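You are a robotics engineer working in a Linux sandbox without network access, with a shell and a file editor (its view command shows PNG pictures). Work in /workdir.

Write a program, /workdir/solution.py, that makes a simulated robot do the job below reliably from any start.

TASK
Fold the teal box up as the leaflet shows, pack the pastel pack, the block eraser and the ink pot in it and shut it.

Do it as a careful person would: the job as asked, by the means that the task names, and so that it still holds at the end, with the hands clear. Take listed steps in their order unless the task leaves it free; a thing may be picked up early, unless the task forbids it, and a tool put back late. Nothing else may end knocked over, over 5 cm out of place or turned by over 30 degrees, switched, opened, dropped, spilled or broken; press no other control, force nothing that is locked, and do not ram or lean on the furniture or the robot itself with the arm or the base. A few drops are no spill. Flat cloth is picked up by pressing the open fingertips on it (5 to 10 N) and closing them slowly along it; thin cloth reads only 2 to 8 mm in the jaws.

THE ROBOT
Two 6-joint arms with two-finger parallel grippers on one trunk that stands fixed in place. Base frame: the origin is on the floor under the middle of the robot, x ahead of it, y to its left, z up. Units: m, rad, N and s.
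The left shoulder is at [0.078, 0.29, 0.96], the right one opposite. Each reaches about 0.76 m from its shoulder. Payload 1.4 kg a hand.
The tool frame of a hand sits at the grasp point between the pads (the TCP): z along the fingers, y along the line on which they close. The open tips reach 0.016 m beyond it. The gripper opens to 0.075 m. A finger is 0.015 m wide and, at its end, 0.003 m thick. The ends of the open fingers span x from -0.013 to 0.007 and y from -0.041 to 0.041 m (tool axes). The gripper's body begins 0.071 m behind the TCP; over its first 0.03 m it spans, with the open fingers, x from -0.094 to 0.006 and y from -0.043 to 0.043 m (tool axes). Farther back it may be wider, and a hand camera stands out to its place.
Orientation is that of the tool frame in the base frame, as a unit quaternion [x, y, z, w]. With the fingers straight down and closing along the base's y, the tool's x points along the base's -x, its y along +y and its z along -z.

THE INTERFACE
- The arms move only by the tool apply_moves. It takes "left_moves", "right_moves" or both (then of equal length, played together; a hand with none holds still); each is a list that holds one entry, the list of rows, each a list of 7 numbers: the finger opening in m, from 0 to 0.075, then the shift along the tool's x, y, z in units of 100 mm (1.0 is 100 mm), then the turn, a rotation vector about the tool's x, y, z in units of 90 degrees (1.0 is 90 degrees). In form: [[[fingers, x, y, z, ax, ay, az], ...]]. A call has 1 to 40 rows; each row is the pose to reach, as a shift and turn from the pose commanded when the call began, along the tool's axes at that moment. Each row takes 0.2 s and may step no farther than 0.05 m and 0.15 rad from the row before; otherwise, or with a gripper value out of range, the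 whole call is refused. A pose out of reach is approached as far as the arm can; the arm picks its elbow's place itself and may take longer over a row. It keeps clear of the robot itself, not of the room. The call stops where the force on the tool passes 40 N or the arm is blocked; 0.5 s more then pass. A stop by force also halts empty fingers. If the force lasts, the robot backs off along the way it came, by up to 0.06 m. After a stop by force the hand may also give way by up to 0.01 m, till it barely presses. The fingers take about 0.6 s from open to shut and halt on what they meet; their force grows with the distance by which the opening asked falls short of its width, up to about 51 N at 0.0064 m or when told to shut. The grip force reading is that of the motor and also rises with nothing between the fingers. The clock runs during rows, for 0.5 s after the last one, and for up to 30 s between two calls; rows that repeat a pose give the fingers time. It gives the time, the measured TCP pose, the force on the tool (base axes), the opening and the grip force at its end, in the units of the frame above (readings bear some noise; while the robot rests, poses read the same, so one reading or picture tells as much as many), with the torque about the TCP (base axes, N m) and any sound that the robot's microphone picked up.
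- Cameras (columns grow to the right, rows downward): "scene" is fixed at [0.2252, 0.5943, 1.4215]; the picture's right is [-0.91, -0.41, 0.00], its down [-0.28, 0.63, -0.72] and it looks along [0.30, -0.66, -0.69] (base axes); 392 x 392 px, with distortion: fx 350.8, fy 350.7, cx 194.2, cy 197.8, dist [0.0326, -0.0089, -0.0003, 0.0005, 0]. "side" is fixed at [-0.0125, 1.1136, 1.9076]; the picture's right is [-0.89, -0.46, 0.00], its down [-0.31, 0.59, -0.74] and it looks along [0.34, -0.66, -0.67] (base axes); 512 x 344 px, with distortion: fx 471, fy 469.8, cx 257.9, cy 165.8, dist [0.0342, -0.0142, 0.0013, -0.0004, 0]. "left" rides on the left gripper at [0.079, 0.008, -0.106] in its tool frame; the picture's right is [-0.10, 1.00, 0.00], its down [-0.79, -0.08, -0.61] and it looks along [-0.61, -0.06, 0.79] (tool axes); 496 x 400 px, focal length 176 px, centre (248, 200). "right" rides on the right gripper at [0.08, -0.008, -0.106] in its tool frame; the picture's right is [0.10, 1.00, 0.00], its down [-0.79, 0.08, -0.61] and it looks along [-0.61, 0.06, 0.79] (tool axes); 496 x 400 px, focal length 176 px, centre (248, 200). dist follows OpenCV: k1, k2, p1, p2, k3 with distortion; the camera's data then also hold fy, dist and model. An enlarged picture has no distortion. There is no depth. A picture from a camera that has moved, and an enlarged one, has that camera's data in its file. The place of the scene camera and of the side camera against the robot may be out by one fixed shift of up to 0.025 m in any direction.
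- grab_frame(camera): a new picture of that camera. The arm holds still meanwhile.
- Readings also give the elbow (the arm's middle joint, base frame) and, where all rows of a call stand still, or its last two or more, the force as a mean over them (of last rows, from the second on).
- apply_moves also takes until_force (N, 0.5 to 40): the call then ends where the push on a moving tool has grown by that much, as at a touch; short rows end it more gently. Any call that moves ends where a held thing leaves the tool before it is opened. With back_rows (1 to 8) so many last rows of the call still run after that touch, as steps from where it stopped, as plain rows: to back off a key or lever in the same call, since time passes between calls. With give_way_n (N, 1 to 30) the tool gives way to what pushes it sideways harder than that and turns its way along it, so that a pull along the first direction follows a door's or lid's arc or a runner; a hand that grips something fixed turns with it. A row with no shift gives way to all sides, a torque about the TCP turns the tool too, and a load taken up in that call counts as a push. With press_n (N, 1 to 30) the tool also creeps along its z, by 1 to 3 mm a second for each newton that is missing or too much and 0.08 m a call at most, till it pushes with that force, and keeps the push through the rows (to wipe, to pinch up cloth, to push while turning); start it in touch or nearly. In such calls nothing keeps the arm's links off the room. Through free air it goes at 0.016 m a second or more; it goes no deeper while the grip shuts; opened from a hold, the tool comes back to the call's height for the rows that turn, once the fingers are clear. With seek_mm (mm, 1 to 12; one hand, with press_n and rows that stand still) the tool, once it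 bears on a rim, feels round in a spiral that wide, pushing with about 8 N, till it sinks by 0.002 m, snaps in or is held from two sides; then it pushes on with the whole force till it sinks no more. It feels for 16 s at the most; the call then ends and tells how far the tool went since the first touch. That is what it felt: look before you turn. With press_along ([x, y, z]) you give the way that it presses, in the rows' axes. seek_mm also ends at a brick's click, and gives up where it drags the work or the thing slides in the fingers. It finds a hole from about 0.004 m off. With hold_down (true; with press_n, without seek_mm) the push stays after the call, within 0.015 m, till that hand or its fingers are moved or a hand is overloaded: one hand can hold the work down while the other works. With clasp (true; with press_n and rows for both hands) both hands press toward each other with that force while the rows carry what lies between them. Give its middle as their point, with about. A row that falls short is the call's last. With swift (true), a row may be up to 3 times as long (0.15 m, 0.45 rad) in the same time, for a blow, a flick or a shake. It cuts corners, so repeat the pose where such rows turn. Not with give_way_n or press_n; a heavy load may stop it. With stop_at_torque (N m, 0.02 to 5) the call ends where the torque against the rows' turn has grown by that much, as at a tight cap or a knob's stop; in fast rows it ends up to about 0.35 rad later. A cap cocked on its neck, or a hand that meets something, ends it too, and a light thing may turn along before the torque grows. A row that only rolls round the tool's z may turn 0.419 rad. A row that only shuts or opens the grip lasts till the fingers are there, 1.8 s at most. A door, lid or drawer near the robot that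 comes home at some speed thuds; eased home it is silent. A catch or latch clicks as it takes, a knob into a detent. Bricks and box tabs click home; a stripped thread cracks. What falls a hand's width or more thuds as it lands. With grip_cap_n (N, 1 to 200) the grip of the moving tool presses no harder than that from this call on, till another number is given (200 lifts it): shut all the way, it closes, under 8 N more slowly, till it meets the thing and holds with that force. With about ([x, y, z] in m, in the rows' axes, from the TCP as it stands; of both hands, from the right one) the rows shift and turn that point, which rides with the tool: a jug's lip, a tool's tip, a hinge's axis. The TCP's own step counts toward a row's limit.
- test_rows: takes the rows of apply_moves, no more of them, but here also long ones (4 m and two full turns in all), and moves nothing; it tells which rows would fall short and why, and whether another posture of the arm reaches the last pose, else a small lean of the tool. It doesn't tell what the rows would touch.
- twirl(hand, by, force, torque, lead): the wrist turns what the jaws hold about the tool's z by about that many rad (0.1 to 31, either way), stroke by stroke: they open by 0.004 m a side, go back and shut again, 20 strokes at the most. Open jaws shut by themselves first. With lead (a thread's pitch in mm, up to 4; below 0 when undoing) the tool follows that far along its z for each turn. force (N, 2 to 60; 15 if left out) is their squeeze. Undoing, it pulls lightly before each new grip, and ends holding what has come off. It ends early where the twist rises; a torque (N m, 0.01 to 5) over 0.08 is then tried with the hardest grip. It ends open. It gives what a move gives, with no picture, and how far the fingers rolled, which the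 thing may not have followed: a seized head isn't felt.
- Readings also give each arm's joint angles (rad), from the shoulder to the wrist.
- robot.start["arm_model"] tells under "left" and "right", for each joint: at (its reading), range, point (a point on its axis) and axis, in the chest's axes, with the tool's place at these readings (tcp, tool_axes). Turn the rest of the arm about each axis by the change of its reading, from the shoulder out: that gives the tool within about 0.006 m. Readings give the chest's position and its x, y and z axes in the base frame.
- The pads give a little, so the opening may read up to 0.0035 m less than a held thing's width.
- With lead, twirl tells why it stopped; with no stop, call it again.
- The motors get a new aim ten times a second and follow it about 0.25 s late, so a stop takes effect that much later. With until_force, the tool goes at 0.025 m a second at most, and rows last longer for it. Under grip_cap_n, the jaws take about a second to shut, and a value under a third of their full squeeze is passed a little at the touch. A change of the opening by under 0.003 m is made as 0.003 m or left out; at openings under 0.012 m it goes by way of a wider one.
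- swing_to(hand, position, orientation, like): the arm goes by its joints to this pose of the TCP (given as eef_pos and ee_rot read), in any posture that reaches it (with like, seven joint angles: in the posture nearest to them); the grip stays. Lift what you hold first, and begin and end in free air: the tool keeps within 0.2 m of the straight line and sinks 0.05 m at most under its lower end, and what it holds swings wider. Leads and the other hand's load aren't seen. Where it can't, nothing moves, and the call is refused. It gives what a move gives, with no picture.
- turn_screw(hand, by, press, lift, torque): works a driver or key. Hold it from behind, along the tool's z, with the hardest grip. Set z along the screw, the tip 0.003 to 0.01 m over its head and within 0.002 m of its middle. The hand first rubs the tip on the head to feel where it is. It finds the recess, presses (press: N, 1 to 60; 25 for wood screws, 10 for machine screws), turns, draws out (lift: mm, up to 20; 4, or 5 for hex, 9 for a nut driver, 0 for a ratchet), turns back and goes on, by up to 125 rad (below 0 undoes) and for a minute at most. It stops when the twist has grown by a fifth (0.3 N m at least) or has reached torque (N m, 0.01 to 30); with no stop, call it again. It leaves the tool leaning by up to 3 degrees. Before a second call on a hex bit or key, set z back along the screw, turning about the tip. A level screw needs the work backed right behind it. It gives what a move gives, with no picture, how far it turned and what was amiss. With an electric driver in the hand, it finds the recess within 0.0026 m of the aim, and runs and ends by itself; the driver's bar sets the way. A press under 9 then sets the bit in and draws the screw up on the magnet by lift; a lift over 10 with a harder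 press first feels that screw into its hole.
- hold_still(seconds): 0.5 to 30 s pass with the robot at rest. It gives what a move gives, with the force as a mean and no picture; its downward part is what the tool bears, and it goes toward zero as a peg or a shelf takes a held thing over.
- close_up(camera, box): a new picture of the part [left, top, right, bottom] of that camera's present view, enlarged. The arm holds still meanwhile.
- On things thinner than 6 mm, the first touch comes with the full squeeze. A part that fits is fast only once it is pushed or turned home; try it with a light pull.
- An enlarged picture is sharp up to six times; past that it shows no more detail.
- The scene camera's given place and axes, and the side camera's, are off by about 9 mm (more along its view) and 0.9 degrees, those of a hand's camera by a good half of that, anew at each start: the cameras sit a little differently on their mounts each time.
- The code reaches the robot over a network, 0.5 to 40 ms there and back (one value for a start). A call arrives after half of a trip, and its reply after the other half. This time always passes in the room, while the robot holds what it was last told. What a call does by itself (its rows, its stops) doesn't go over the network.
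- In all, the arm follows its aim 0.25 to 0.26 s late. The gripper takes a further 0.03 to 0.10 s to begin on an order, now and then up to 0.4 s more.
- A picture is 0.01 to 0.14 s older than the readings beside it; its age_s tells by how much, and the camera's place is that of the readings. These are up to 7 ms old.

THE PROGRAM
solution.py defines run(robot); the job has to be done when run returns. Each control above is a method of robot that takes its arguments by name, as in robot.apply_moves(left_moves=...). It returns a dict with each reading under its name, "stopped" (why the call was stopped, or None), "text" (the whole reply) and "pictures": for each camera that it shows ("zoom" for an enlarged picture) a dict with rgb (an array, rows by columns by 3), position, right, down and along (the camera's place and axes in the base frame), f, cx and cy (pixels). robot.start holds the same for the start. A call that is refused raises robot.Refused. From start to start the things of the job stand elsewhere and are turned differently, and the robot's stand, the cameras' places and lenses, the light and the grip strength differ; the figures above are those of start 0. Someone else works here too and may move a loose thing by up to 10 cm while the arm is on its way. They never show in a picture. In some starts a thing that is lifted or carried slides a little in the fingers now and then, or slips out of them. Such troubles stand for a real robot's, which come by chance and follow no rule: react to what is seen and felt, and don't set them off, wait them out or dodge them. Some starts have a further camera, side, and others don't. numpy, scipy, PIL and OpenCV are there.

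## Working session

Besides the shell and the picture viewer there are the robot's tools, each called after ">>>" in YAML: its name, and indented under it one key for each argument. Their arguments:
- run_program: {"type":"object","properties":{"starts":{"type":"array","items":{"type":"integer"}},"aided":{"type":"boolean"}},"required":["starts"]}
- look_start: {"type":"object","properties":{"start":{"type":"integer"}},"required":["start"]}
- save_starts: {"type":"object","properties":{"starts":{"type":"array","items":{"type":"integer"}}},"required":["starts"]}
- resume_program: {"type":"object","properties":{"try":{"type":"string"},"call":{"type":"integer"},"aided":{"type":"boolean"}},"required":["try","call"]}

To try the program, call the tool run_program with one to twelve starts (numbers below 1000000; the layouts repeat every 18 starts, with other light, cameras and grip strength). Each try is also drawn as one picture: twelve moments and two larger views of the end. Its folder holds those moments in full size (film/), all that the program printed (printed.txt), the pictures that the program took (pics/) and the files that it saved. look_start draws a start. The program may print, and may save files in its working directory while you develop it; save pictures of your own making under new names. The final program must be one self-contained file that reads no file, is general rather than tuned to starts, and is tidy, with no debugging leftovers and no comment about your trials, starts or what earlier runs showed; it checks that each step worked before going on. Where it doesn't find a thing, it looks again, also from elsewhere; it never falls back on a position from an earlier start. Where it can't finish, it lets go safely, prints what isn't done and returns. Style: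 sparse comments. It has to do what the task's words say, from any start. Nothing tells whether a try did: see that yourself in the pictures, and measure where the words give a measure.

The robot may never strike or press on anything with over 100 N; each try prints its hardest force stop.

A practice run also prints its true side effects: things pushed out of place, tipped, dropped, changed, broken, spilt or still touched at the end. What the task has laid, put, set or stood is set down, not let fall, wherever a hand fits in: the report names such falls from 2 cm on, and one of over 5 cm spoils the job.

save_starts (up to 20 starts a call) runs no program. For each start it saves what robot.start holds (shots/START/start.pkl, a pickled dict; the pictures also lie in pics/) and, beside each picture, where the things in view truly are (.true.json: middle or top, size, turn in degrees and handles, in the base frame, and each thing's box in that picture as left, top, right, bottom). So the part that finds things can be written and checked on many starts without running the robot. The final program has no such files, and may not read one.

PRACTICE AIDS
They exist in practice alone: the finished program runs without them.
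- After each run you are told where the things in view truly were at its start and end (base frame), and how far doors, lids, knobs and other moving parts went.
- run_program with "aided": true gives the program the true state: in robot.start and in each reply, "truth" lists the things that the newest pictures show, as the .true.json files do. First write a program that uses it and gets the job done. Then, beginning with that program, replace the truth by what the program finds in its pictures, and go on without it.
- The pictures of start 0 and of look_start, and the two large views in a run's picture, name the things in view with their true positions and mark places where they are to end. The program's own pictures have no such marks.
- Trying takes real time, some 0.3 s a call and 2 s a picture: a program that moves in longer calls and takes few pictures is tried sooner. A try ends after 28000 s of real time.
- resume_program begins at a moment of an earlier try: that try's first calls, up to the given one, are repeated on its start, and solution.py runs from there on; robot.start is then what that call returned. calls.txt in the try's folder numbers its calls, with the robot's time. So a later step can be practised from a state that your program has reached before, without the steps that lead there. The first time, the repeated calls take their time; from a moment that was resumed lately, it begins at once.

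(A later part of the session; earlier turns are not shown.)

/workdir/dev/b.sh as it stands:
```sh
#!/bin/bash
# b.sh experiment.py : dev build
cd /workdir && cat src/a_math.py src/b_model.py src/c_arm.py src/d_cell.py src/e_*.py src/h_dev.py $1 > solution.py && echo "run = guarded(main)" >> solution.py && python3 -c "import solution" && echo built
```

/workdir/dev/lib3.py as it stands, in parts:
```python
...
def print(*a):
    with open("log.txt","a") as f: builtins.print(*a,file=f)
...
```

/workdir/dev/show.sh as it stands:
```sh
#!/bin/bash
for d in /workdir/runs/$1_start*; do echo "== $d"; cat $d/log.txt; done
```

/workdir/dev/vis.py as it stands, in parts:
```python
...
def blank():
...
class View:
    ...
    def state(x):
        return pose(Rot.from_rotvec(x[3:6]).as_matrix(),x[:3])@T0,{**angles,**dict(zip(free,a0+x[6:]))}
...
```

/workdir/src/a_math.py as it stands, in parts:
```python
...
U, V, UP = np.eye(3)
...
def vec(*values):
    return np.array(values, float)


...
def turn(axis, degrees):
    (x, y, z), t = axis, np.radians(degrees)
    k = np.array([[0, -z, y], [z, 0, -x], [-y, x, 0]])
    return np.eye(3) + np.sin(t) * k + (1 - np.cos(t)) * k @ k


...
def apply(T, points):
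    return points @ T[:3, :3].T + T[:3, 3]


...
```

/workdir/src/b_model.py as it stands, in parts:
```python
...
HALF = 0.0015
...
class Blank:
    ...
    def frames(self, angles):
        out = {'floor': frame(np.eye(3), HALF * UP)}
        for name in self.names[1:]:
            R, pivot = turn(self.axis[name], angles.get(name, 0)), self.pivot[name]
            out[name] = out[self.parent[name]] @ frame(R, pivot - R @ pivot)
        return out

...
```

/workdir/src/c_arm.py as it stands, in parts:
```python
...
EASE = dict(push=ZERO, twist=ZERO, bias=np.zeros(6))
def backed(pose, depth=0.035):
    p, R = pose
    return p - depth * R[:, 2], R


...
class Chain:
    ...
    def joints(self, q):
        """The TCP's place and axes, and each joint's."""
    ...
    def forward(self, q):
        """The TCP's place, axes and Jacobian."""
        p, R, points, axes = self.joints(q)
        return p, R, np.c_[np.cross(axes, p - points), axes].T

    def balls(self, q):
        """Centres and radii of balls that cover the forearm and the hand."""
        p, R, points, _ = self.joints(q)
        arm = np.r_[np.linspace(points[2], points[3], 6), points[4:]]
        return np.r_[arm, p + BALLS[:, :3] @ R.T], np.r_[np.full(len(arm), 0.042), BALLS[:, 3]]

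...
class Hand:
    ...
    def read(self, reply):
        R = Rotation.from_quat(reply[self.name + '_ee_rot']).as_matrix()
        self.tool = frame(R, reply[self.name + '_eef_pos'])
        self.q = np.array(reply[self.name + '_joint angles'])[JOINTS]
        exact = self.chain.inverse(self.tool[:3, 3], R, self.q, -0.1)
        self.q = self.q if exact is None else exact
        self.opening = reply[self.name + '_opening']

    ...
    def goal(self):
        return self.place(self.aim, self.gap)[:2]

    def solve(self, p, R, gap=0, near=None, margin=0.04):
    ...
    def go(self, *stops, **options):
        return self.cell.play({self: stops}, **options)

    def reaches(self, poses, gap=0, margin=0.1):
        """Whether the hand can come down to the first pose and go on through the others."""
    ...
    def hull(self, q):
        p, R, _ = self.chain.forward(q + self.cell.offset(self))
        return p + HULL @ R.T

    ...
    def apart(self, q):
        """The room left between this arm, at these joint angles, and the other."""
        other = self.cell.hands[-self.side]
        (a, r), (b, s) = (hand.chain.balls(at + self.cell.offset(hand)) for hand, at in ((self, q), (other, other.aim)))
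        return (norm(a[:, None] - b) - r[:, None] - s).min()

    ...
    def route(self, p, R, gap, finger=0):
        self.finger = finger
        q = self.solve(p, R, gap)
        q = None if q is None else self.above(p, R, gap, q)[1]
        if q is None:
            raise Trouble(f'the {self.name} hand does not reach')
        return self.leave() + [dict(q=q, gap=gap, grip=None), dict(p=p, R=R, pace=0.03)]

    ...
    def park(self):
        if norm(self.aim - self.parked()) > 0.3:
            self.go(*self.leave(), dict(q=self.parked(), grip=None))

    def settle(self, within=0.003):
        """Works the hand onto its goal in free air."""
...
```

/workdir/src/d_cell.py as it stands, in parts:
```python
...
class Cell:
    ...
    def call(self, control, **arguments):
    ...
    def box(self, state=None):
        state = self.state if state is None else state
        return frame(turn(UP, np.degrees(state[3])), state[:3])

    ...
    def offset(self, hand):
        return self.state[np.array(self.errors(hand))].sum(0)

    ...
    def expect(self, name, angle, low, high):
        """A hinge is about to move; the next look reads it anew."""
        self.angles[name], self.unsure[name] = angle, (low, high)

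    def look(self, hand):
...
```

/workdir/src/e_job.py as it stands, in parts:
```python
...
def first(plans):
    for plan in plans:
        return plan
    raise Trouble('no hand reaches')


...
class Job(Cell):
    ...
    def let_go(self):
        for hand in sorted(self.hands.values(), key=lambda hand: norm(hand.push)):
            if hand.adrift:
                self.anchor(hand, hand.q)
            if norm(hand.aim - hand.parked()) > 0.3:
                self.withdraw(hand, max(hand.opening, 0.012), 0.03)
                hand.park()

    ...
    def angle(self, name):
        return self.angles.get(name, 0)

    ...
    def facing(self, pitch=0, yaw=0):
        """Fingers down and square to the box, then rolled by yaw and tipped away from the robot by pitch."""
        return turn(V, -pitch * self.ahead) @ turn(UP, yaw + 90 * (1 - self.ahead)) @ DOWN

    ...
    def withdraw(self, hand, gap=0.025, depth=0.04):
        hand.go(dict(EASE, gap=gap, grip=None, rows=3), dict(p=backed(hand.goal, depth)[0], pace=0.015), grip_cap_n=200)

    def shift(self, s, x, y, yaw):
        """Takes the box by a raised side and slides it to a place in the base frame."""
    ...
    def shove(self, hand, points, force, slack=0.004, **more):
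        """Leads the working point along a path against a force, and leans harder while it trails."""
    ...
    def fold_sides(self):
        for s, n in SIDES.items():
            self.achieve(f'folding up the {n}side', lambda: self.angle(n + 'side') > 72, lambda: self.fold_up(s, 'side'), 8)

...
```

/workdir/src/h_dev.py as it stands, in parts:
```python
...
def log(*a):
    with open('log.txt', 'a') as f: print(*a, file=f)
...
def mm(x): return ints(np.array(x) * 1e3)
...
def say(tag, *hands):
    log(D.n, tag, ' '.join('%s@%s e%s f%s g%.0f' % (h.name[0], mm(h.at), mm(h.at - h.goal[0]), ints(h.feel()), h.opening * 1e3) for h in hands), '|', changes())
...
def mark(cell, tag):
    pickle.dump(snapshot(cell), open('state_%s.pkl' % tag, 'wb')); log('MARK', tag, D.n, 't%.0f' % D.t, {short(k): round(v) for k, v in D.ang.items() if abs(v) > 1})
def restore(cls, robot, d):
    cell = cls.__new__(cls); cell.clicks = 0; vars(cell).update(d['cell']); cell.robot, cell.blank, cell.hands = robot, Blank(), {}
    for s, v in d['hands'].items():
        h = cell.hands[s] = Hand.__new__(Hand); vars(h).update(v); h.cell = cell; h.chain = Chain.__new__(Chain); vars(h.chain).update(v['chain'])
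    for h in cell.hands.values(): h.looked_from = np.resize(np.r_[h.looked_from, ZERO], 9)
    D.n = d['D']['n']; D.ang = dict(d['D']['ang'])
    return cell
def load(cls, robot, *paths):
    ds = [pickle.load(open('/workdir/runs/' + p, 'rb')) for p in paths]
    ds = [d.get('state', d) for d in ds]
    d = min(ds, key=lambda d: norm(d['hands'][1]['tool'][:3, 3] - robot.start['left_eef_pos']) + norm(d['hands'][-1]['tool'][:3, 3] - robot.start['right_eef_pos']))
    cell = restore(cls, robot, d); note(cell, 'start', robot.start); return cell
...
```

```bash
cd /workdir && sed -n 270,522p src/e_job.py; cat runs/042_start0/log.txt; cat tmp/p3.py
```

```text
        hand.go(*stops[-2::-1])
        self.withdraw(hand)
        self.look(hand)

    def clamp(self):
        """Holds the box by its right side, which then stands upright as a stop for the front wall."""
        hand, push = self.hands[-1], 2.5 * V - 15 * UP

        def pose(tilt):
            return self.grasp('right side', vec(0.012, -0.121, 0), V, 1, tilt, {'right side': 90})

        if norm(hand.push - push) > 1:
            hand.finger = 0
            tilt = first(t for t in (0, -10, -20) if hand.reaches([backed(pose(t)), pose(t)], margin=0.14))
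            self.hands[1].park()
            self.straddle(hand, lambda: pose(tilt), 0.045)
            hand.go(dict(gap=0.003, grip=0, rows=4), dict(push=push))
            self.angles['right side'], self.leeway['right side'] = 90, 6
            self.unsettle(0.003, 1)
            say('clamp', hand)  #D

    def shove(self, hand, points, force, slack=0.004, **more):
        """Leads the working point along a path against a force, and leans harder while it trails."""
        path = np.array([hand.goal[0], *points])
        ways = np.diff(path, axis=0) / (norm(np.diff(path, axis=0))[:, None] + 1e-9)
        bias = hand.catch_up(gain=0.5)
        hand.go(*(dict(p=p, push=force * way, bias=bias, pace=0.008, **more) for p, way in zip(points, ways)))
        for _ in range(3):
            say('  shove', hand) if D.verbose else 0  #D
            if (path[-1] - hand.at) @ ways[-1] < slack:
                return True
            hand.go(dict(bias=hand.catch_up(), push=hand.push + ways[-1]))
        return (path[-1] - hand.at) @ ways[-1] < 2 * slack

    def rim(self, **angles):
        """Where a finger bears on the inner wall's outer face."""
        return apply(self.blank.frames({**self.angles, **angles})['inner'], vec(-0.146, 0.06, -HALF))

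    def push_front(self, finger, gap):
        """Gets one finger of the left hand before the slanting front wall and pushes it upright."""
        hand, R, blade = self.hands[1], self.facing(0, -90), 0.004 * (finger > 0)
        self.clamp()
        out = turn(V, max(0, sum(map(self.angle, ROLL)) - 90)) @ -U
        hand.go(*hand.route(self.rim() + 0.018 * out + 0.03 * UP, R, gap, finger))
        hand.settle()
        self.look(hand)
        path = [self.rim(front=a) + blade * out for a in np.linspace(self.angle('front'), 90, 6)]
        self.expect('front', 50, 0, 95)
        hand.go(dict(p=path[0] + 0.016 * out, R=R, pace=0.012), dict(p=path[0] + 0.006 * out, pace=0.006))
        self.shove(hand, path[1:], 2.5, R=turn(U, -16 * (finger > 0)) @ R, gap=0.07 if out[2] > 0.5 else gap)
        return hand

    def raise_front(self):
        hand = self.push_front(-1, 0.06)
        self.call('hold_still', seconds=4)
        hand.go(dict(EASE, p=self.rim(front=55), pace=0.01), dict(p=self.rim(front=55) + 0.03 * UP, pace=0.01))
        self.look(hand)

    def roll_front(self):
        """Rolls the inner wall over the ears with the far finger and pinches it shut, low down so that it slides."""
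        hand, done = self.push_front(1, 0), self.angle('top') + self.angle('inner')
        self.expect('top', 50, 0, 60)
        self.expect('inner', 55, 0, 68)
        for top, inner, force, gap in ((15, 10, 6, 0), (45, 8, 5, 0.04), (80, 8, 4, 0.065), (90, 22, 8, 0.06),
                                       (90, 45, 7, 0.036)):
            if top + inner > min(done, 130):
                self.shove(hand, [self.rim(front=90, top=top, inner=inner) - 0.003 * U], force, gap=gap)
                say('roll %d %d' % (top, inner), hand) if D.verbose else 0  #D
        if hand.at[2] > 0.034:
            raise Trouble('the inner wall does not go down')
        hand.go(dict(EASE, p=vec(-0.041, 0.06, 0.012), gap=0.028, pace=0.004, push=-2 * UP))
        for _ in range(3):
            say('low', hand)  #D
            hand.go(dict(EASE, p=vec(-0.047, 0.06, 0.007), gap=0.02, grip=None, pace=0.004),
                    dict(p=vec(-0.056, 0.06, 0.008), gap=0.0094, grip=0, rows=4), dict(rows=4))
            say('pinch', hand)  #D
            if hand.opening < 0.0115:
                break
        self.lock_front(hand, self.hands[-1])

    def lock_front(self, hand, other):
        """One hand keeps the fold shut, the other presses its tabs into the floor."""
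        spot, clicks = vec(-0.061, -0.07, 0.048), self.clicks
        hand.go(dict(push=-3 * UP, rows=4), grip_cap_n=8)
        self.withdraw(other, 0.02, 0.045)
        other.go(dict(p=spot + 0.02 * UP, R=turn(U, 18) @ self.facing(), gap=0, pace=0.02))
        other.settle(0.002)
        other.go(dict(p=spot, pace=0.005), dict(push=-20 * UP), dict(rows=3))
        say('press', other, hand)  #D
        for _ in range(3):
            hand.go(dict(gap=0.014, grip=None, rows=4), dict(gap=0.0094, grip=0, rows=5), grip_cap_n=200)
            say('again', other, hand)  #D
            if self.clicks >= clicks + 2:
                break
        hand.finger = 0
        other.go(EASE, dict(p=spot + 0.03 * UP))
        other.park()
        self.unsettle(0.004, 2)
        self.withdraw(hand, 0.07, 0.09)
        if self.clicks > clicks:
            self.locked()
        self.expect('front', self.angle('front'), 35, 93)
        self.look(hand)
        if self.angle('front') > 83:
            self.locked()

    def locked(self):
        for name in ROLL + [n + part for n in SIDES.values() for part in ('side', 'front ear')]:
            self.angles[name] = 89.3
            self.leeway.pop(name, None)
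            self.unsure.pop(name, None)

    def fold_front(self):
        if self.angle('front') < 20:
            self.rock(-1)
        elif sum(map(self.angle, ROLL)) < 42:
            self.raise_front()
        else:
            self.roll_front()

    def pin_down(self):
        self.hold(self.hands[-1], vec(-0.034, -0.058, 2 * HALF), -V, -20 * UP, 90)

    def raise_back(self):
        """Lifts the lid by its left wing, held so lightly that it turns between the fingers."""
        hand, course = self.hands[1], np.linspace(self.angle('back'), 94, 8)

        def pose(angle, pitch):
            T = self.blank.frames({**self.angles, 'back': angle, 'left wing': 90})['left wing']
            return apply(T, vec(0.165, 0.113, 0)), self.facing(pitch)

        def poses(start, end):
            return [pose(*step) for step in zip(course, np.linspace(start, end, 8))]

        self.pin_down()
        hand.finger = 0
        way = first(way for way in itertools.product((5, 15, 25), (56, 50, 44))
                    if hand.reaches([backed(poses(*way)[0])] + poses(*way), margin=0.14))
        log('plan back', way)  #D
        self.straddle(hand, lambda: poses(*way)[0], 0.036)
        hand.go(dict(gap=0.003, grip=0, rows=6), grip_cap_n=10)
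        self.expect('back', 45, 0, 65)
        self.expect('left wing', 92, 75, 110)
        self.unsettle(0.005, 2)
        stops = trail(poses(*way), pace=0.012)
        hand.go(*(dict(stop, push=2 * turn(V, -angle) @ UP) for stop, angle in zip(stops[1:], course[1:])))
        say('raised', hand)  #D
        self.call('hold_still', seconds=12)
        hand.go(*(dict(stop, push=ZERO) for stop, angle in zip(stops[::-1], course[::-1]) if angle > 50))
        self.withdraw(hand, 0.036)
        self.look(hand)

    def fold_flap(self):
        """Takes the flap between the fingers and rolls it in while the lid sinks and the box slides back."""
        hand, now = self.hands[1], self.angle('flap')

        def pose(tilt, back, lid, flap, slide=0):
            depth = 0.233 + 0.006 * np.clip((flap - 90) / 60, 0, 1)
            p, R = self.grasp('flap', vec(depth, 0.015, 0), -U, -1, tilt, dict(back=back, lid=lid, flap=flap))
            return p + slide * U, R

        def start(tilt, lead):
            back, lid = self.angle('back'), self.angle('lid')
            return pose(tilt, back, lid, self.angle('flap'))[0], pose(tilt, back, lid, now + lead)[1]

        def course(lead, last, slide):
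            return np.linspace((self.angle('back'), self.angle('lid'), now + lead, 0), (12, 0, last, slide), 8)

        def plans():
            for lead, last, tilt in itertools.product(range(0, 60, 4), (153, 147), (-12, -25)):
                poses = [backed(start(tilt, lead)), start(tilt, lead)]
                if hand.reaches(poses, margin=0.12):
                    for slide in 0, 0.03, 0.06:
                        if hand.reaches(poses + [pose(tilt, *a) for a in course(lead, last, slide)], margin=0.12):
                            yield tilt, lead, last, slide

        hand.finger = 0
        tilt, lead, last, slide = first(plans())
        log('plan flap', tilt, lead, last, slide)  #D
        self.hands[-1].park()
        self.straddle(hand, lambda: start(tilt, lead), 0.065)
        poses = [pose(tilt, *a) for a in course(lead, last, slide)]
        self.expect('back', 30, 0, 70)
        self.expect('lid', 8, 0, 40)
        self.expect('flap', 0.57 * last, 0, 110)
        say('straddled', hand)  #D
        hand.go(dict(gap=0.004, rows=8, push=-2 * UP))
        say('forked', hand)  #D
        for part in poses[:3], poses[3:6], poses[6:]:
            hand.go(*trail(part, pace=0.01))
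            say('rolled', hand)  #D
        self.call('hold_still', seconds=12)
        hand.go(*trail((pose(tilt, *a, slide) for a in np.linspace((12, 0, last), (30, 0, 0.57 * last), 4)), pace=0.012))
        self.withdraw(hand, 0.03, 0.06)
        self.state[:3] = apply(self.box(), slide * U)
        self.unsettle(0.015, 3)
        self.look(hand)

    def shut_lid(self):
        """Pulls the lid over with the far finger and presses it down."""
        hand, now = self.hands[1], self.angle('back')

        def pose(back, lid, pitch):
            R, T = turn(U, -10) @ self.facing(pitch, -90), self.blank.frames({'back': back, 'lid': lid})['lid']
            corner = apply(T, vec(0.2265, 0.04, -HALF))
            return corner + 0.012 * (R[:, 2] if back + lid < 90 + pitch else -T[:3, 0]), R

        def way(pitch):
            return [pose(back, self.angle('lid'), pitch) for back in np.linspace(now, 90, 6)]

        self.pin_down()
        hand.finger = 1
        pitch = first(p for p in range(0, 40, 5) if hand.reaches(way(p), 0.07, 0.14))
        p, R = way(pitch)[0]
        hand.go(*hand.route(p + 0.015 * U + 0.04 * UP, R, 0.07, 1))
        hand.settle()
        self.look(hand)
        now = self.angle('back')
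        path = [p for p, _ in way(pitch)]
        self.expect('back', 90, 30, 92)
        self.expect('lid', 90, 0, 92)
        hand.go(dict(p=path[0] + 0.015 * U, R=R, pace=0.012))
        self.shove(hand, path, 1)
        say('upright', hand)  #D
        self.shove(hand, [pose(90, lid, 0)[0] for lid in (12, 24)], 2.5, R=pose(90, 0, 0)[1])
        say('broken', hand)  #D
        self.shove(hand, [pose(90, 32, 0)[0]], 1.5)
        say('32', hand)  #D
        self.withdraw(self.hands[-1], 0, 0.05)
        self.hands[-1].park()
        say('free', hand)  #D
        for lid in 40, 48, 56, 66, 74, 82, 90:
            hand.go(dict(p=pose(90, lid, 0)[0], pace=0.005, push=turn(V, -lid) @ -U * 1.2))
            say('lid %d' % lid, hand)  #D
        for force in 4, 8, 14:
            hand.go(dict(push=-force * UP, rows=3))
            say('press %d' % force, hand)  #D
        hand.go(dict(EASE, rows=3), dict(p=hand.goal[0] + 0.05 * UP, pace=0.005))
        say('off', hand)  #D

    def fold_sides(self):
        for s, n in SIDES.items():
            self.achieve(f'folding up the {n}side', lambda: self.angle(n + 'side') > 72, lambda: self.fold_up(s, 'side'), 8)

    def fold_ears(self):
        for s, (e, ear) in itertools.product((-1, 1), ((1, 'back ear'), (-1, 'front ear'))):
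            name = SIDES[s] + ear
            self.achieve(f'folding in the {name}', lambda: self.angle(name) > 76, lambda: self.fold_ear(s, e))


    def fold_wings(self):
        for s, n in SIDES.items():
            self.achieve(f'folding in the {n}wing', lambda: self.angle(n + 'wing') > 84, lambda: self.fold_up(s, 'wing'), 8)
278 look l 122 0.83 top 89(80) inner 89(99) | box 0.289 0.122 6 t0 top 80 front 89 inner 99 LFE 90 RFE 90 LS 89 RS 89 back 40 LBE 87 RBE 86 LW 91 RW 103
MARK lid 278 t565 {'top': 80, 'front': 89, 'inner': 99, 'LFE': 90, 'RFE': 90, 'LS': 89, 'RS': 89, 'back': 40, 'LBE': 87, 'RBE': 86, 'LW': 91, 'RW': 103}
plan flap -25 40 147 0.03
281 look l 240 0.89 LBE 85(87) top 89(80) inner 89(99) | 
283 straddled l@196,14,110 e2,-1,1 f0,0,-1 g66 | 
   >> 284 stopped in row 8 (left hand): the held thing left the tool; the commanded pose is now the measured one
285 forked l@193,14,102 e-2,-1,-7 f0,1,0 g4 | box 0.288 0.122 6 t2 back 36 lid 3 flap 37
286 rolled l@193,18,84 e-15,3,-9 f2,0,-1 g4 | box 0.276 0.126 6 t9 flap 63
287 rolled l@212,20,41 e-17,4,-22 f1,0,0 g4 | box 0.289 0.135 4 t26 flap 113
   >> 288 stopped in row 1 (left hand): the held thing left the tool; the commanded pose is now the measured one
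289 rolled l@230,17,22 e-9,2,-18 f1,0,0 g6 | box 0.307 0.136 3 t23 back 24 lid 5 flap 139
   >> 291 stopped in row 5 (left hand): the held thing left the tool; the commanded pose is now the measured one
294 look l 239 0.72 top 89(80) inner 89(99) | box 0.313 0.126 7 t0 back 35 lid -0 flap 79
MARK flap 294 t604 {'top': 80, 'front': 89, 'inner': 99, 'LFE': 90, 'RFE': 90, 'LS': 89, 'RS': 89, 'back': 35, 'LBE': 87, 'RBE': 86, 'LW': 91, 'RW': 103, 'flap': 79}
299 look r 160 0.76 top 89(80) inner 89(99) | 
300 hold r@-37,-59,1 e-3,-1,-2 f1,0,-20 g0 | 
304 look l 326 0.82 top 89(80) inner 89(99) | 
   >> 306 the right forearm leant on something, up to 13 N
   >> 307 the right forearm leant on something, up to 19 N
   >> 308 the right forearm leant on something, up to 20 N
   >> 309 the right forearm leant on something, up to 23 N
309 upright l@107,70,166 e43,30,14 f-16,-10,1 g68 | back 40
   >> 310 the right forearm leant on something, up to 31 N
   >> 310 hardest press of base, trunk or arm so far: 31 N
   >> 311 the right forearm leant on something, up to 33 N
   >> 311 hardest press of base, trunk or arm so far: 33 N
   >> 312 the right forearm leant on something, up to 35 N
   >> 312 hardest press of base, trunk or arm so far: 35 N
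   >> 313 the right forearm leant on something, up to 35 N
   >> 313 hardest press of base, trunk or arm so far: 35 N
313 broken l@95,83,172 e73,43,29 f-22,-16,-5 g66 | 
   >> 314 the right forearm leant on something, up to 37 N
   >> 314 hardest press of base, trunk or arm so far: 37 N
   >> 315 the right forearm leant on something, up to 38 N
   >> 315 hardest press of base, trunk or arm so far: 38 N
   >> 316 the right forearm leant on something, up to 38 N
   >> 316 hardest press of base, trunk or arm so far: 38 N
   >> 317 the right forearm leant on something, up to 39 N
   >> 317 hardest press of base, trunk or arm so far: 39 N
   >> 317 stopped in row 1 (left hand): the force on the tool passed its limit at 40 N (the readings are from after the stop) (hand on the other arm); the commanded pose is now the measured one
TROUBLE a move was cut short 317 
import sys, pickle, time
sys.path.insert(0, '/workdir')
import solution as S
from solution import *
S.log = print
class Stop(Exception): pass
def setup(x, y, **angles):
    j = restore(Job, None, pickle.load(open('/workdir/runs/035_start0/state_roll.pkl', 'rb')))
    j.state[[0, 1, 3]] = x, y, 0
    j.angles.update(top=90, inner=90, **{'left wing': 90, 'right wing': 90}); j.angles.update(angles)
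    def straddle(*a, **k): raise Stop
    j.straddle = straddle
    for h in j.hands.values(): h.park = lambda: None
    return j
if __name__ == '__main__':
  for x, y in (0.30, 0.11), (0.345, 0.11), (0.30, 0.03), (0.345, 0.18):
    print('==', x, y)
    for f, a in ('raise_lid', {}), ('raise_lid', dict(back=36)), ('raise_lid', dict(back=50)), ('fold_flap', dict(back=50, lid=13)), ('fold_flap', dict(back=50, lid=0)):
        t = time.time()
        try: getattr(setup(x, y, **a), f)()
        except Stop: pass
        except Trouble as e: print(f, a, e)
```

```bash
cd /workdir && ls runs/042_start0 runs/042_start0/film && cat tmp/p9.py && tail -30 runs/042_start0/calls.txt | cut -c1-150
```

```text
runs/042_start0:
calls.txt
film
film.png
fit_278.jpg
fit_281.jpg
fit_294.jpg
fit_299.jpg
fit_304.jpg
log.txt
look_278.pkl
look_281.pkl
look_294.pkl
look_299.pkl
look_304.pkl
pics
printed.txt
solution.py
state_flap.pkl
state_lid.pkl

runs/042_start0/film:
00_385s.png
01_406s.png
02_429s.png
03_429s.png
04_459s.png
05_484s.png
06_518s.png
07_549s.png
08_578s.png
09_578s.png
10_609s.png
11_640s.png
from p3 import *
import glob
def ld(f):
    d = pickle.load(open('/workdir/runs/' + f, 'rb')); return restore(Job, None, d.get('state', d))
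j = ld('042_start0/look_304.pkl'); l, r = j.hands[1], j.hands[-1]
R = l.goal[1]; print(R)
for p in (160,40,110),(130,40,130),(110,45,145),(107,70,166),(95,83,172),(64,40,152):
    print(p, '%.0f' % (l.apart(l.solve(vec(*p)/1e3, R, 0.07)) * 1e3))
for f in sorted(glob.glob('/workdir/runs/04[01]_start0/look_*.pkl') + glob.glob('/workdir/runs/037_start0/look_*.pkl')):
    j = ld(f[14:]); l = j.hands[1]; d = l.apart(l.aim)
    if d < 0.05: print(f[14:], '%.0f' % (d * 1e3), mm(l.at), mm(j.hands[-1].at))
288 585.3 s apply_moves
289 586.7 s apply_moves
290 599.2 s hold_still
291 601.0 s apply_moves
292 602.4 s apply_moves
293 604.3 s apply_moves
294 604.3 s grab_frame
295 609.5 s apply_moves
296 613.8 s apply_moves
297 614.5 s apply_moves
298 615.2 s apply_moves
299 615.3 s grab_frame
300 618.4 s apply_moves
301 621.9 s apply_moves
302 622.6 s apply_moves
303 623.4 s apply_moves
304 623.4 s grab_frame
305 625.6 s apply_moves
306 630.5 s apply_moves
307 631.3 s apply_moves
308 632.0 s apply_moves
309 632.7 s apply_moves
310 634.4 s apply_moves
311 635.2 s apply_moves
312 635.9 s apply_moves
313 636.6 s apply_moves
314 637.5 s apply_moves
315 638.2 s apply_moves
316 639.0 s apply_moves
317 640.0 s apply_moves
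```

View /workdir/runs/042_start0/film/11_640s.png

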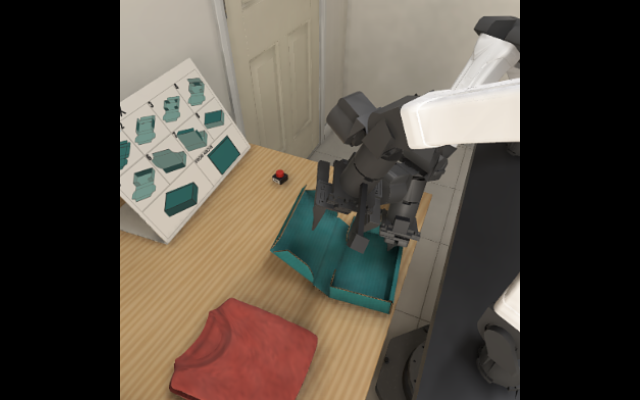

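```bash
cd /workdir/tmp && cat > p10.py <<'E'
from p3 import *
def ld(f):
    d = pickle.load(open('/workdir/runs/' + f, 'rb')); return restore(Job, None, d.get('state', d))
j = ld('042_start0/look_304.pkl'); l, r = j.hands[1], j.hands[-1]
R = l.goal[1]
inv = np.linalg.inv(j.box())
for h, q in (l, l.solve(vec(107,70,166)/1e3, R, 0.07)), (r, r.aim):
    p, Rr, pts, ax = h.chain.joints(q + j.offset(h))
    print(h.name, 'tcp', mm(apply(inv, p)))
    for a, b in zip(pts, ax): print('  ', mm(apply(inv, a)), (inv[:3,:3] @ b).round(2), ' tool', mm((a - p) @ Rr))
import json
print(json.load(open('/workdir/shots/0/pics/000_scene.true.json')) if False else '')
E
python3 p10.py; ls ../shots/0 ../shots/0/pics; python3 - <<'E'
import json,glob
f=sorted(glob.glob('/workdir/shots/0/**/*scene*.true.json',recursive=True))[0]
d=json.load(open(f))
for t in (d if isinstance(d,list) else d.get('things',d)): print(str(t)[:330])
E
```

```text
left tcp 72,73,182
   -248,205,182 [ 0.  0. -1.]  tool 131,-320,-23
   -230,197,223 [0.42 0.91 0.  ]  tool 115,-302,-62
   -158,164,475 [ 0.42  0.91 -0.  ]  tool 39,-230,-304
   67,60,427 [0.42 0.91 0.  ]  tool -55,-5,-239
   108,42,356 [ 0.91 -0.42  0.07]  tool -61,36,-166
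   72,52,318 [-0.    0.17  0.98]  tool -44,0,-131
right tcp -34,-64,18
   -305,-392,182 [0. 0. 1.]  tool 243,271,-275
   -292,-377,223 [-0.75  0.66  0.  ]  tool 213,258,-307
   -176,-246,421 [-0.75  0.66 -0.  ]  tool 18,142,-442
   -48,-102,259 [-0.75  0.66  0.  ]  tool -56,14,-238
   -9,-57,200 [-0.63 -0.72 -0.29]  tool -75,-25,-166
   -34,-72,156 [-0.    0.37 -0.93]  tool -44,0,-131

../shots/0:
pics
start.pkl

../shots/0/pics:
000_left.json
000_left.png
000_left.true.json
000_right.json
000_right.png
000_right.true.json
000_scene.json
000_scene.png
000_scene.true.json
000_side.json
000_side.png
000_side.true.json
{'name': 'teal box', 'centre': [0.411, 0.104, 0.741], 'size': [0.203, 0.128, 0.003], 'yaw': -85.0, 'tilt': 0, 'foot_top_z': [0.74, 0.743], 'box': [167, 206, 243, 282]}
{'name': 'pastel pack', 'centre': [0.433, -0.11, 0.748], 'size': [0.045, 0.075, 0.017], 'yaw': -36.0, 'tilt': 0, 'foot_top_z': [0.74, 0.757], 'box': [214, 174, 244, 194]}
{'name': 'teal box inside', 'top': [0.413, 0.104, 0.743], 'size': [0.176, 0.091], 'yaw': -85.0}
{'name': 'block eraser', 'centre': [0.319, -0.12, 0.748], 'size': [0.028, 0.05, 0.016], 'yaw': 38.0, 'tilt': 0, 'foot_top_z': [0.74, 0.756], 'box': [262, 184, 279, 201]}
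{'name': 'ink pot', 'centre': [0.638, -0.056, 0.755], 'size': [0.034, 0.034, 0.031], 'yaw': 167.0, 'tilt': 0, 'foot_top_z': [0.74, 0.771], 'box': [149, 166, 164, 181]}
{'name': 'teal box wall top', 'centre': [0.301, 0.094, 0.741], 'moves': 'turns', 'axis': [-0.09, 1.0, 0.0], 'pivot': [0.304, 0.095, 0.741], 'now': -0.0, 'shut_open': [90.0, 0.0], 'box': [241, 223, 262, 288]}
{'name': 'teal box front wall', 'centre': [0.326, 0.096, 0.741], 'moves': 'turns', 'axis': [-0.09, 1.0, 0.0], 'pivot': [0.347, 0.098, 0.741], 'now': -0.0, 'shut_open': [90.0, 0.0], 'box': [222, 218, 260, 289]}
{'name': 'teal box inner wall', 'centre': [0.276, 0.092, 0.741], 'handles': [[0.263, 0.091, 0.741]], 'moves': 'turns', 'axis': [-0.09, 1.0, 0.0], 'pivot': [0.298, 0.094, 0.741], 'now': 0.0, 'shut_open': [90.0, 0.0], 'box': [244, 224, 278, 293]}
{'name': 'teal box left front ear', 'centre': [0.313, 0.219, 0.741], 'handles': [[0.293, 0.208, 0.741]], 'moves': 'turns', 'axis': [-0.09, 1.0, 0.0], 'pivot': [0.34, 0.222, 0.741], 'now': -0.0, 'shut_open': [90.0, 0.0], 'box': [214, 283, 244, 303]}
{'name': 'teal box right front ear', 'centre': [0.334, -0.026, 0.741], 'handles': [[0.313, -0.024, 0.741]], 'moves': 'turns', 'axis': [-0.09, 1.0, 0.0], 'pivot': [0.361, -0.025, 0.741], 'now': -0.0, 'shut_open': [90.0, 0.0], 'box': [243, 207, 266, 223]}
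{'name': 'teal box left side', 'centre': [0.4, 0.227, 0.741], 'moves': 'turns', 'axis': [1.0, 0.09, 0.0], 'pivot': [0.402, 0.205, 0.741], 'now': 0.0, 'shut_open': [90.0, 0.0], 'box': [160, 266, 220, 299]}
{'name': 'teal box right side', 'centre': [0.422, -0.019, 0.741], 'moves': 'turns', 'axis': [-1.0, -0.09, 0.0], 'pivot': [0.42, 0.003, 0.741], 'now': 0.0, 'shut_open': [90.0, 0.0], 'box': [197, 195, 246, 217]}
{'name': 'teal box back wall', 'centre': [0.496, 0.111, 0.741], 'moves': 'turns', 'axis': [0.09, -1.0, 0.0], 'pivot': [0.475, 0.11, 0.741], 'now': -0.0, 'shut_open': [90.0, 0.0], 'box': [149, 202, 197, 266]}
{'name': 'teal box left back ear', 'centre': [0.485, 0.234, 0.741], 'handles': [[0.504, 0.227, 0.741]], 'moves': 'turns', 'axis': [0.09, -1.0, 0.0], 'pivot': [0.461, 0.232, 0.741], 'now': 0.0, 'shut_open': [90.0, 0.0], 'box': [143, 261, 168, 281]}
{'name': 'teal box right back ear', 'centre': [0.506, -0.011, 0.741], 'handles': [[0.524, -0.005, 0.741]], 'moves': 'turns', 'axis': [0.09, -1.0, 0.0], 'pivot': [0.482, -0.014, 0.741], 'now': 0.0, 'shut_open': [90.0, 0.0], 'box': [181, 194, 202, 206]}
{'name': 'teal box lid', 'centre': [0.577, 0.118, 0.741], 'moves': 'turns', 'axis': [0.09, -1.0, 0.0], 'pivot': [0.518, 0.113, 0.741], 'now': -0.0, 'shut_open': [90.0, 0.0], 'box': [105, 193, 181, 259]}
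```

View /workdir/start0/pics/000_side.png

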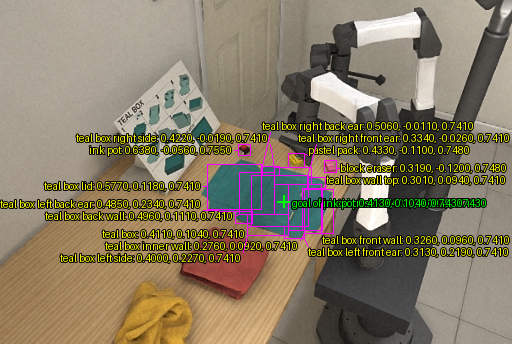

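```bash
cd /workdir && python3 - <<'E'
import re
s = open('src/e_job.py').read()
a = s.index('    def shut_lid(self):'); b = s.index('    def fold_sides(self):')
new = '''    def shoehorn(self):
        """Straddles the front wall, aslant: the near finger stops the box, the far one leads the flap in."""
        hand, slant = self.hands[-1], turn(V, -27)
        R, spot = slant @ turn(U, 28) @ self.facing(0, 90), vec(-0.0561, -0.025, 0.047) - slant @ UP * 0.009
        self.hands[1].park()
        hand.go(*hand.route(spot + vec(0.008, 0, 0.035), R, 0.036, -1))
        hand.settle()
        self.look(hand)
        hand.go(dict(p=spot + vec(0.008, 0, 0.035), R=R), dict(p=spot + 0.008 * U, pace=0.01))
        hand.settle(0.002)
        hand.go(dict(p=spot, gap=0.016, rows=4))
        hand.settle(0.002)
        say('horn', hand)  #D
        return hand

    def shut_lid(self):
        """Pulls the lid over with the edge of the shut fingers and presses it down."""
        hand = self.hands[1]

        def pose(back, lid, pitch):
            R, T = turn(V, -pitch) @ turn(U, -25) @ self.facing(), self.blank.frames({'back': back, 'lid': lid})['lid']
            down = turn(V, -pitch) @ -UP if back + lid < 90 + pitch else -T[:3, 0]
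            return apply(T, vec(0.2265, 0, -HALF)) + 0.03 * down - 0.006 * R[:, 0], R

        def way(pitch):
            return [pose(back, self.angle('lid'), pitch) for back in np.linspace(self.angle('back'), 90, 8)]

        horn = self.shoehorn()
        hand.finger = 0
        pitch = first(p for p in range(0, 24, 3) if hand.reaches(way(p), 0, 0.12))
        log('pitch', pitch)  #D
        p, R = way(pitch)[0]
        hand.go(*hand.route(p + 0.015 * U + 0.05 * UP, R, 0))
        hand.settle()
        self.look(horn)
        path = [p for p, _ in way(pitch)]
        self.expect('back', 90, 30, 92)
        self.expect('lid', 90, 0, 92)
        hand.go(dict(p=path[0] + 0.012 * U, R=R, pace=0.012), dict(p=path[0], pace=0.004, push=-U))
        say('hooked', hand)  #D
        self.shove(hand, path[:4], 1)
        say('half', hand)  #D
        self.shove(hand, path[4:], 1)
        say('upright', hand)  #D
        self.shove(hand, [pose(90, lid, 0)[0] for lid in (12, 24)], 2.5, R=pose(90, 0, 0)[1])
        say('broken', hand, horn)  #D
        for lid in 36, 48, 58, 66, 73, 80:
            self.shove(hand, [pose(90, lid, 0)[0]], 1.5)
            say('lid %d' % lid, hand, horn)  #D
        self.withdraw(horn, 0.03, 0.05)
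        say('free', hand)  #D
        hand.go(dict(p=pose(90, 90, 0)[0], pace=0.004))
        for force in 4, 8, 14:
            hand.go(dict(push=-force * UP, rows=3))
            say('press %d' % force, hand)  #D
        hand.go(dict(EASE, rows=3), dict(p=hand.goal[0] + 0.05 * UP, pace=0.005))
        say('off', hand)  #D

'''
open('src/e_job.py', 'w').write(s[:a] + new + s[b:])
E
cat > dev/x7.py <<'E'
def main(robot):
    j = load(Job, robot, '042_start0/state_flap.pkl')
    j.shift(1, 0.35, 0.11, 0)
    mark(j, 'moved')
    j.shut_lid()
    j.let_go()
    j.call('hold_still', seconds=10)
    mark(j, 'shut')
E
dev/b.sh dev/x7.py && cd tmp && cat > p11.py <<'E'
from p3 import *
def ld(f):
    d = pickle.load(open('/workdir/runs/' + f, 'rb')); return restore(Job, None, d.get('state', d))
for x in 0.33, 0.35, 0.37:
  j = ld('042_start0/state_flap.pkl'); l, r = j.hands[1], j.hands[-1]
  j.state[[0,1,3]] = x, 0.11, 0
  slant = turn(V, -27)
  R, spot = slant @ turn(U, 28) @ j.facing(0, 90), vec(-0.0561, -0.025, 0.047) - slant @ UP * 0.009
  r.finger = -1; l.finger = 0
  print(x, 'horn', r.reaches([(spot, R)], 0.016), r.hull(r.solve(spot, R, 0.016)).min(0))
  r.aim = r.solve(spot, R, 0.016)
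  def pose(back, lid, pitch):
    R, T = turn(V, -pitch) @ turn(U, -25) @ j.facing(), j.blank.frames({'back': back, 'lid': lid})['lid']
    down = turn(V, -pitch) @ -UP if back + lid < 90 + pitch else -T[:3, 0]
    return apply(T, vec(0.2265, 0, -HALF)) + 0.03 * down - 0.006 * R[:, 0], R
  print([p for p in range(-6, 24, 3) if l.reaches([pose(b, 0, p) for b in (35, 60, 90)], 0, 0.12)])
  print([(lid, round(l.apart(l.solve(*pose(90, lid, 0))) * 1e3)) for lid in (0, 20, 40, 60, 80, 90)])
E
python3 p11.py
```

```text
built
0.33 horn False [ 0.127 -0.072  0.804]
[0, 3, 6, 9, 12, 15, 18, 21]
[(0, 80), (20, 60), (40, 40), (60, 22), (80, 11), (90, 10)]
0.35 horn False [ 0.147 -0.072  0.804]
[6, 9, 12, 15, 18, 21]
[(0, 80), (20, 60), (40, 40), (60, 22), (80, 11), (90, 10)]
0.37 horn True [ 0.167 -0.072  0.804]
[9, 12, 15, 18, 21]
[(0, 80), (20, 60), (40, 40), (60, 22), (80, 11), (90, 10)]
```

```bash
cd /workdir/tmp && cat > p11.py <<'E'
from p3 import *
def ld(f):
    d = pickle.load(open('/workdir/runs/' + f, 'rb')); return restore(Job, None, d.get('state', d))
x = 0.365
for rl, rv in (28, -0.025), (36, -0.025), (28, -0.04):
 for yaw, lean in (0, 25), (-30, 25), (-45, 25), (-30, 35), (-45, 35):
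  j = ld('042_start0/state_flap.pkl'); l, r = j.hands[1], j.hands[-1]
  j.state[[0,1,3]] = x, 0.11, 0
  slant = turn(V, -27)
  R, spot = slant @ turn(U, rl) @ j.facing(0, 90), vec(-0.0561, rv, 0.047) - slant @ UP * 0.009
  r.finger = -1; l.finger = 0
  ok = r.reaches([(spot, R)], 0.016)
  r.aim = r.solve(spot, R, 0.016)
  def pose(back, lid, pitch):
    R, T = turn(V, -pitch) @ turn(U, -lean) @ j.facing(0, yaw), j.blank.frames({'back': back, 'lid': lid})['lid']
    down = turn(V, -pitch) @ -UP if back + lid < 90 + pitch else -T[:3, 0]
    return apply(T, vec(0.2265, 0, -HALF)) + 0.03 * down - 0.006 * R[:, 0], R
  print(rl, rv, yaw, lean, ok, [p for p in range(-6, 24, 3) if l.reaches([pose(b, 0, p) for b in (35, 60, 90)], 0, 0.12)][:1],
   [(lid, round(l.apart(l.solve(*pose(90, lid, 0))) * 1e3), round(l.apart(l.solve(*pose(90, lid, -12))) * 1e3)) for lid in (40, 60, 80)])
E
python3 p11.py
```

```text
28 -0.025 0 25 True [9] [(40, 40, 58), (60, 22, 35), (80, 11, 17)]
28 -0.025 -30 25 True [9] [(40, 60, 74), (60, 40, 56), (80, 21, 43)]
28 -0.025 -45 25 True [6] [(40, 60, 73), (60, 31, 51), (80, 12, 34)]
28 -0.025 -30 35 True [6] [(40, 68, 77), (60, 45, 63), (80, 28, 48)]
28 -0.025 -45 35 True [3] [(40, 64, 74), (60, 37, 55), (80, 20, 39)]
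36 -0.025 0 25 True [9] [(40, 53, 69), (60, 37, 48), (80, 28, 33)]
36 -0.025 -30 25 True [9] [(40, 73, 80), (60, 46, 64), (80, 28, 48)]
36 -0.025 -45 25 True [6] [(40, 65, 77), (60, 37, 56), (80, 19, 40)]
36 -0.025 -30 35 True [6] [(40, 76, 81), (60, 53, 67), (80, 38, 50)]
36 -0.025 -45 35 True [3] [(40, 71, 78), (60, 46, 63), (80, 30, 48)]
28 -0.04 0 25 True [9] [(40, 51, 67), (60, 35, 46), (80, 26, 31)]
28 -0.04 -30 25 True [9] [(40, 72, 79), (60, 45, 63), (80, 27, 47)]
28 -0.04 -45 25 True [6] [(40, 64, 76), (60, 36, 55), (80, 18, 38)]
28 -0.04 -30 35 True [6] [(40, 75, 80), (60, 52, 68), (80, 37, 55)]
28 -0.04 -45 35 True [3] [(40, 69, 77), (60, 44, 61), (80, 29, 46)]
```

```bash
cd /workdir && python3 - <<'E'
s = open('src/e_job.py').read()
s = s.replace('''        def pose(back, lid, pitch):
            R, T = turn(V, -pitch) @ turn(U, -25) @ self.facing(), self.blank.frames({'back': back, 'lid': lid})['lid']
''', '''        def pose(back, lid, pitch=0):
            T, t = self.blank.frames({'back': back, 'lid': lid})['lid'], np.clip(lid / 48, 0, 1)
            R = turn(V, 12 * t - pitch) @ turn(U, -25 - 10 * t) @ self.facing(0, -30 * t)
''')
s = s.replace('''        self.shove(hand, [pose(90, lid, 0)[0] for lid in (12, 24)], 2.5, R=pose(90, 0, 0)[1])
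        say('broken', hand, horn)  #D
        for lid in 36, 48, 58, 66, 73, 80:
            self.shove(hand, [pose(90, lid, 0)[0]], 1.5)
''', '''        for lid in 12, 24, 36, 48, 58, 66, 73, 80:
            p, R = pose(90, lid)
            self.shove(hand, [p], 2.5 if lid < 30 else 1.5, R=R)
''').replace("pose(90, 90, 0)[0]", "pose(90, 90)[0]").replace("turn(U, 28) @ self.facing(0, 90), vec(-0.0561, -0.025", "turn(U, 30) @ self.facing(0, 90), vec(-0.0561, -0.03")
open('src/e_job.py', 'w').write(s)
E
sed -i 's/j.shift(1, 0.35, 0.11, 0)/j.shift(1, 0.368, 0.11, 0)/' dev/x7.py; dev/b.sh dev/x7.py
```

```text
built
```

>>> resume_program:
  try: "042_start0"
  call: 294
  aided: true

```text
start 0: the program ran to its end; ended at 634 s after 24 calls; force stops 0; side effects: kit box front is still touched; kit box inner is still touched; picture: runs/043_start0/film.png
truly, at the start (base frame, m): teal box middle [0.411, 0.104, 0.741], turned -85.0 degrees; pastel pack middle [0.433, -0.11, 0.748], turned -36.0 degrees; teal box inside top [0.413, 0.104, 0.743], turned -85.0 degrees; block eraser middle [0.319, -0.12, 0.748], turned 38.0 degrees; ink pot middle [0.638, -0.056, 0.755], turned 167.0 degrees; teal box wall top middle [0.301, 0.094, 0.741], turned to -0.0 degrees (shut 90.0, open 0.0); teal box front wall middle [0.326, 0.096, 0.741], turned to -0.0 degrees (shut 90.0, open 0.0); teal box inner wall middle [0.276, 0.092, 0.741], turned to 0.0 degrees (shut 90.0, open 0.0); teal box left front ear middle [0.313, 0.219, 0.741], turned to -0.0 degrees (shut 90.0, open 0.0); teal box right front ear middle [0.334, -0.026, 0.741], turned to -0.0 degrees (shut 90.0, open 0.0); teal box left side middle [0.4, 0.227, 0.741], turned to 0.0 degrees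 (shut 90.0, open 0.0); teal box right side middle [0.422, -0.019, 0.741], turned to 0.0 degrees (shut 90.0, open 0.0); teal box back wall middle [0.496, 0.111, 0.741], turned to -0.0 degrees (shut 90.0, open 0.0); teal box left back ear middle [0.485, 0.234, 0.741], turned to 0.0 degrees (shut 90.0, open 0.0); teal box right back ear middle [0.506, -0.011, 0.741], turned to 0.0 degrees (shut 90.0, open 0.0); teal box lid middle [0.577, 0.118, 0.741], turned to -0.0 degrees (shut 90.0, open 0.0)
truly, at the end (base frame, m): teal box middle [0.356, 0.118, 0.749], turned -87.0 degrees; pastel pack middle [0.433, -0.11, 0.748], turned -36.0 degrees; teal box inside top [0.358, 0.118, 0.75], turned -87.0 degrees; block eraser middle [0.319, -0.12, 0.748], turned 38.0 degrees; ink pot middle [0.638, -0.056, 0.755], turned 167.0 degrees; teal box right front ear middle [0.298, 0.041, 0.766], turned to 89.5 degrees (shut 90.0, open 0.0); teal box wall top middle [0.292, 0.115, 0.787], turned to 80.0 degrees (shut 90.0, open 0.0); teal box inner wall middle [0.297, 0.115, 0.767], turned to 98.9 degrees (shut 90.0, open 0.0); teal box front wall middle [0.29, 0.115, 0.764], turned to 89.4 degrees (shut 90.0, open 0.0); teal box right side middle [0.36, 0.017, 0.771], turned to 89.2 degrees (shut 90.0, open 0.0); teal box right back ear middle [0.42, 0.044, 0.777], turned to 85.9 degrees (shut 90.0, open 0.0); teal box back wall middle [0.437, 0.122, 0.768], turned to 35.1 degrees (shut 90.0, open 0.0); teal box left side middle [0.349, 0.22, 0.769], turned to 89.4 degrees (shut 90.0, open 0.0); teal box left back ear middle [0.412, 0.199, 0.775], turned to 86.7 degrees (shut 90.0, open 0.0); teal box right lid wing middle [0.496, 0.032, 0.834], turned to 103.2 degrees (shut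 90.0, open 0.0); teal box lid middle [0.499, 0.126, 0.82], turned to -1.0 degrees (shut 90.0, open 0.0)
truly, parts that move: teal box wall top turns from 90 (shut) to 0 (open) degrees: -0 at the start, -0 to 80 on the way, 80 at the end; teal box front wall turns from 90 (shut) to 0 (open) degrees: -0 at the start, -0 to 89.4 on the way, 89.4 at the end; teal box inner wall turns from 90 (shut) to 0 (open) degrees: 0 at the start, 0 to 98.9 on the way, 98.9 at the end; teal box left front ear turns from 90 (shut) to 0 (open) degrees: -0 at the start, -0 to -0 on the way, -0 at the end; teal box right front ear turns from 90 (shut) to 0 (open) degrees: -0 at the start, -0 to 89.5 on the way, 89.5 at the end; teal box left side turns from 90 (shut) to 0 (open) degrees: 0 at the start, 0 to 89.4 on the way, 89.4 at the end; teal box right side turns from 90 (shut) to 0 (open) degrees: 0 at the start, 0 to 89.2 on the way, 89.2 at the end; teal box back wall turns from 90 (shut) to 0 (open) degrees: -0 at the start, -0 to 39.7 on the way, 35.1 at the end
```

```bash
cd /workdir && dev/show.sh 043
```

```text
== /workdir/runs/043_start0
299 look l 140 0.85 top 89(80) inner 89(99) lid 2(-0) | box 0.313 0.126 7 t0 top 80 front 89 inner 99 LFE 90 RFE 90 LS 89 RS 89 back 35 LBE 87 RBE 86 LW 91 RW 103 flap 79
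304 look l 137 0.85 top 89(80) inner 89(99) | box 0.354 0.119 3 t0
MARK moved 304 t617 {'top': 80, 'front': 89, 'inner': 99, 'LFE': 90, 'RFE': 90, 'LS': 89, 'RS': 89, 'back': 35, 'LBE': 87, 'RBE': 86, 'LW': 91, 'RW': 103, 'flap': 79}
310 look r 110 0.81 top 89(80) inner 89(99) | 
318 horn r@-52,-32,38 e0,-2,-1 f0,0,0 g16 | box 0.356 0.118 3 t5
pitch 9
TROUBLE the left hand does not reach 318 
```

View /workdir/runs/043_start0/film/11_634s.png

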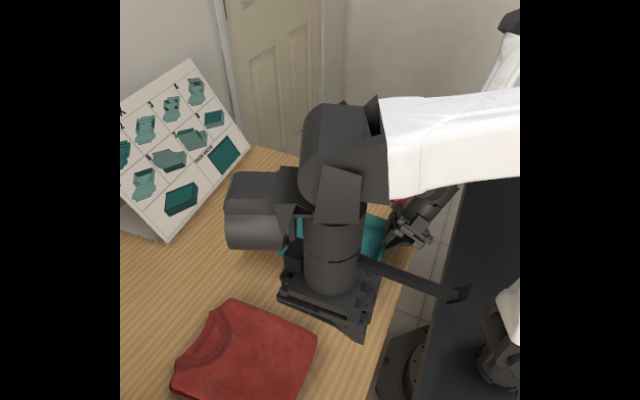

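```bash
cd /workdir && python3 - <<'E'
s = open('src/c_arm.py').read()
s = s.replace('''        p, R, points, _ = self.joints(q)
        arm = np.r_[np.linspace(points[2], points[3], 6), points[4:]]
''', '''        p, R, points, axes = self.joints(q)
        motor = points[4] + 0.045 * axes[4] * np.sign(axes[4] @ (points[4] - points[3]))
        arm = np.r_[np.linspace(points[2], points[3], 6), points[4:], [motor]]
''')
open('src/c_arm.py', 'w').write(s)
s = open('src/e_job.py').read()
s = s.replace("dict(p=spot, gap=0.016, rows=4)", "dict(p=spot, gap=0.02, rows=4)")
s = s.replace('''        pitch = first(p for p in range(0, 24, 3) if hand.reaches(way(p), 0, 0.12))
        log('pitch', pitch)  #D
        p, R = way(pitch)[0]
        hand.go(*hand.route(p + 0.015 * U + 0.05 * UP, R, 0))
''', '''        def before(pitch):
            p, R = way(pitch)[0]
            return backed((p + 0.012 * U, R), 0.05)

        pitch = first(p for p in range(0, 30, 3) if hand.reaches([before(p)] + way(p), 0, 0.1))
        log('pitch', pitch)  #D
        p, R = before(pitch)
        hand.go(*hand.route(p, R, 0))
''')
open('src/e_job.py', 'w').write(s)
E
cat > dev/x7.py <<'E'
def main(robot):
    j = load(Job, robot, '043_start0/state_moved.pkl')
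    j.shut_lid()
    j.let_go()
    j.call('hold_still', seconds=10)
    mark(j, 'shut')
E
dev/b.sh dev/x7.py; cd tmp; python3 p9.py | head -12; sed -i 's/^for rl, rv in .*/for rl, rv in (30, -0.03),:/' p11.py; python3 p11.py
```

```text
built
[[ 0.     1.     0.   ]
 [ 0.985 -0.    -0.174]
 [-0.174  0.    -0.985]]
(160, 40, 110) 8
(130, 40, 130) -12
(110, 45, 145) -13
(107, 70, 166) 14
(95, 83, 172) 24
(64, 40, 152) -32
037_start0/look_160.pkl 43 -152,58,73 13,-98,19
037_start0/look_165.pkl 15 -111,60,97 13,-100,19
037_start0/look_167.pkl 50 -137,63,92 13,-100,19
30 -0.03 0 25 True [9] [(40, 24, 36), (60, 25, 29), (80, 20, 25)]
30 -0.03 -30 25 True [9] [(40, 61, 69), (60, 43, 62), (80, 25, 46)]
30 -0.03 -45 25 True [6] [(40, 53, 75), (60, 34, 53), (80, 15, 36)]
30 -0.03 -30 35 True [6] [(40, 69, 79), (60, 49, 66), (80, 33, 51)]
30 -0.03 -45 35 True [3] [(40, 60, 76), (60, 41, 59), (80, 25, 44)]
```

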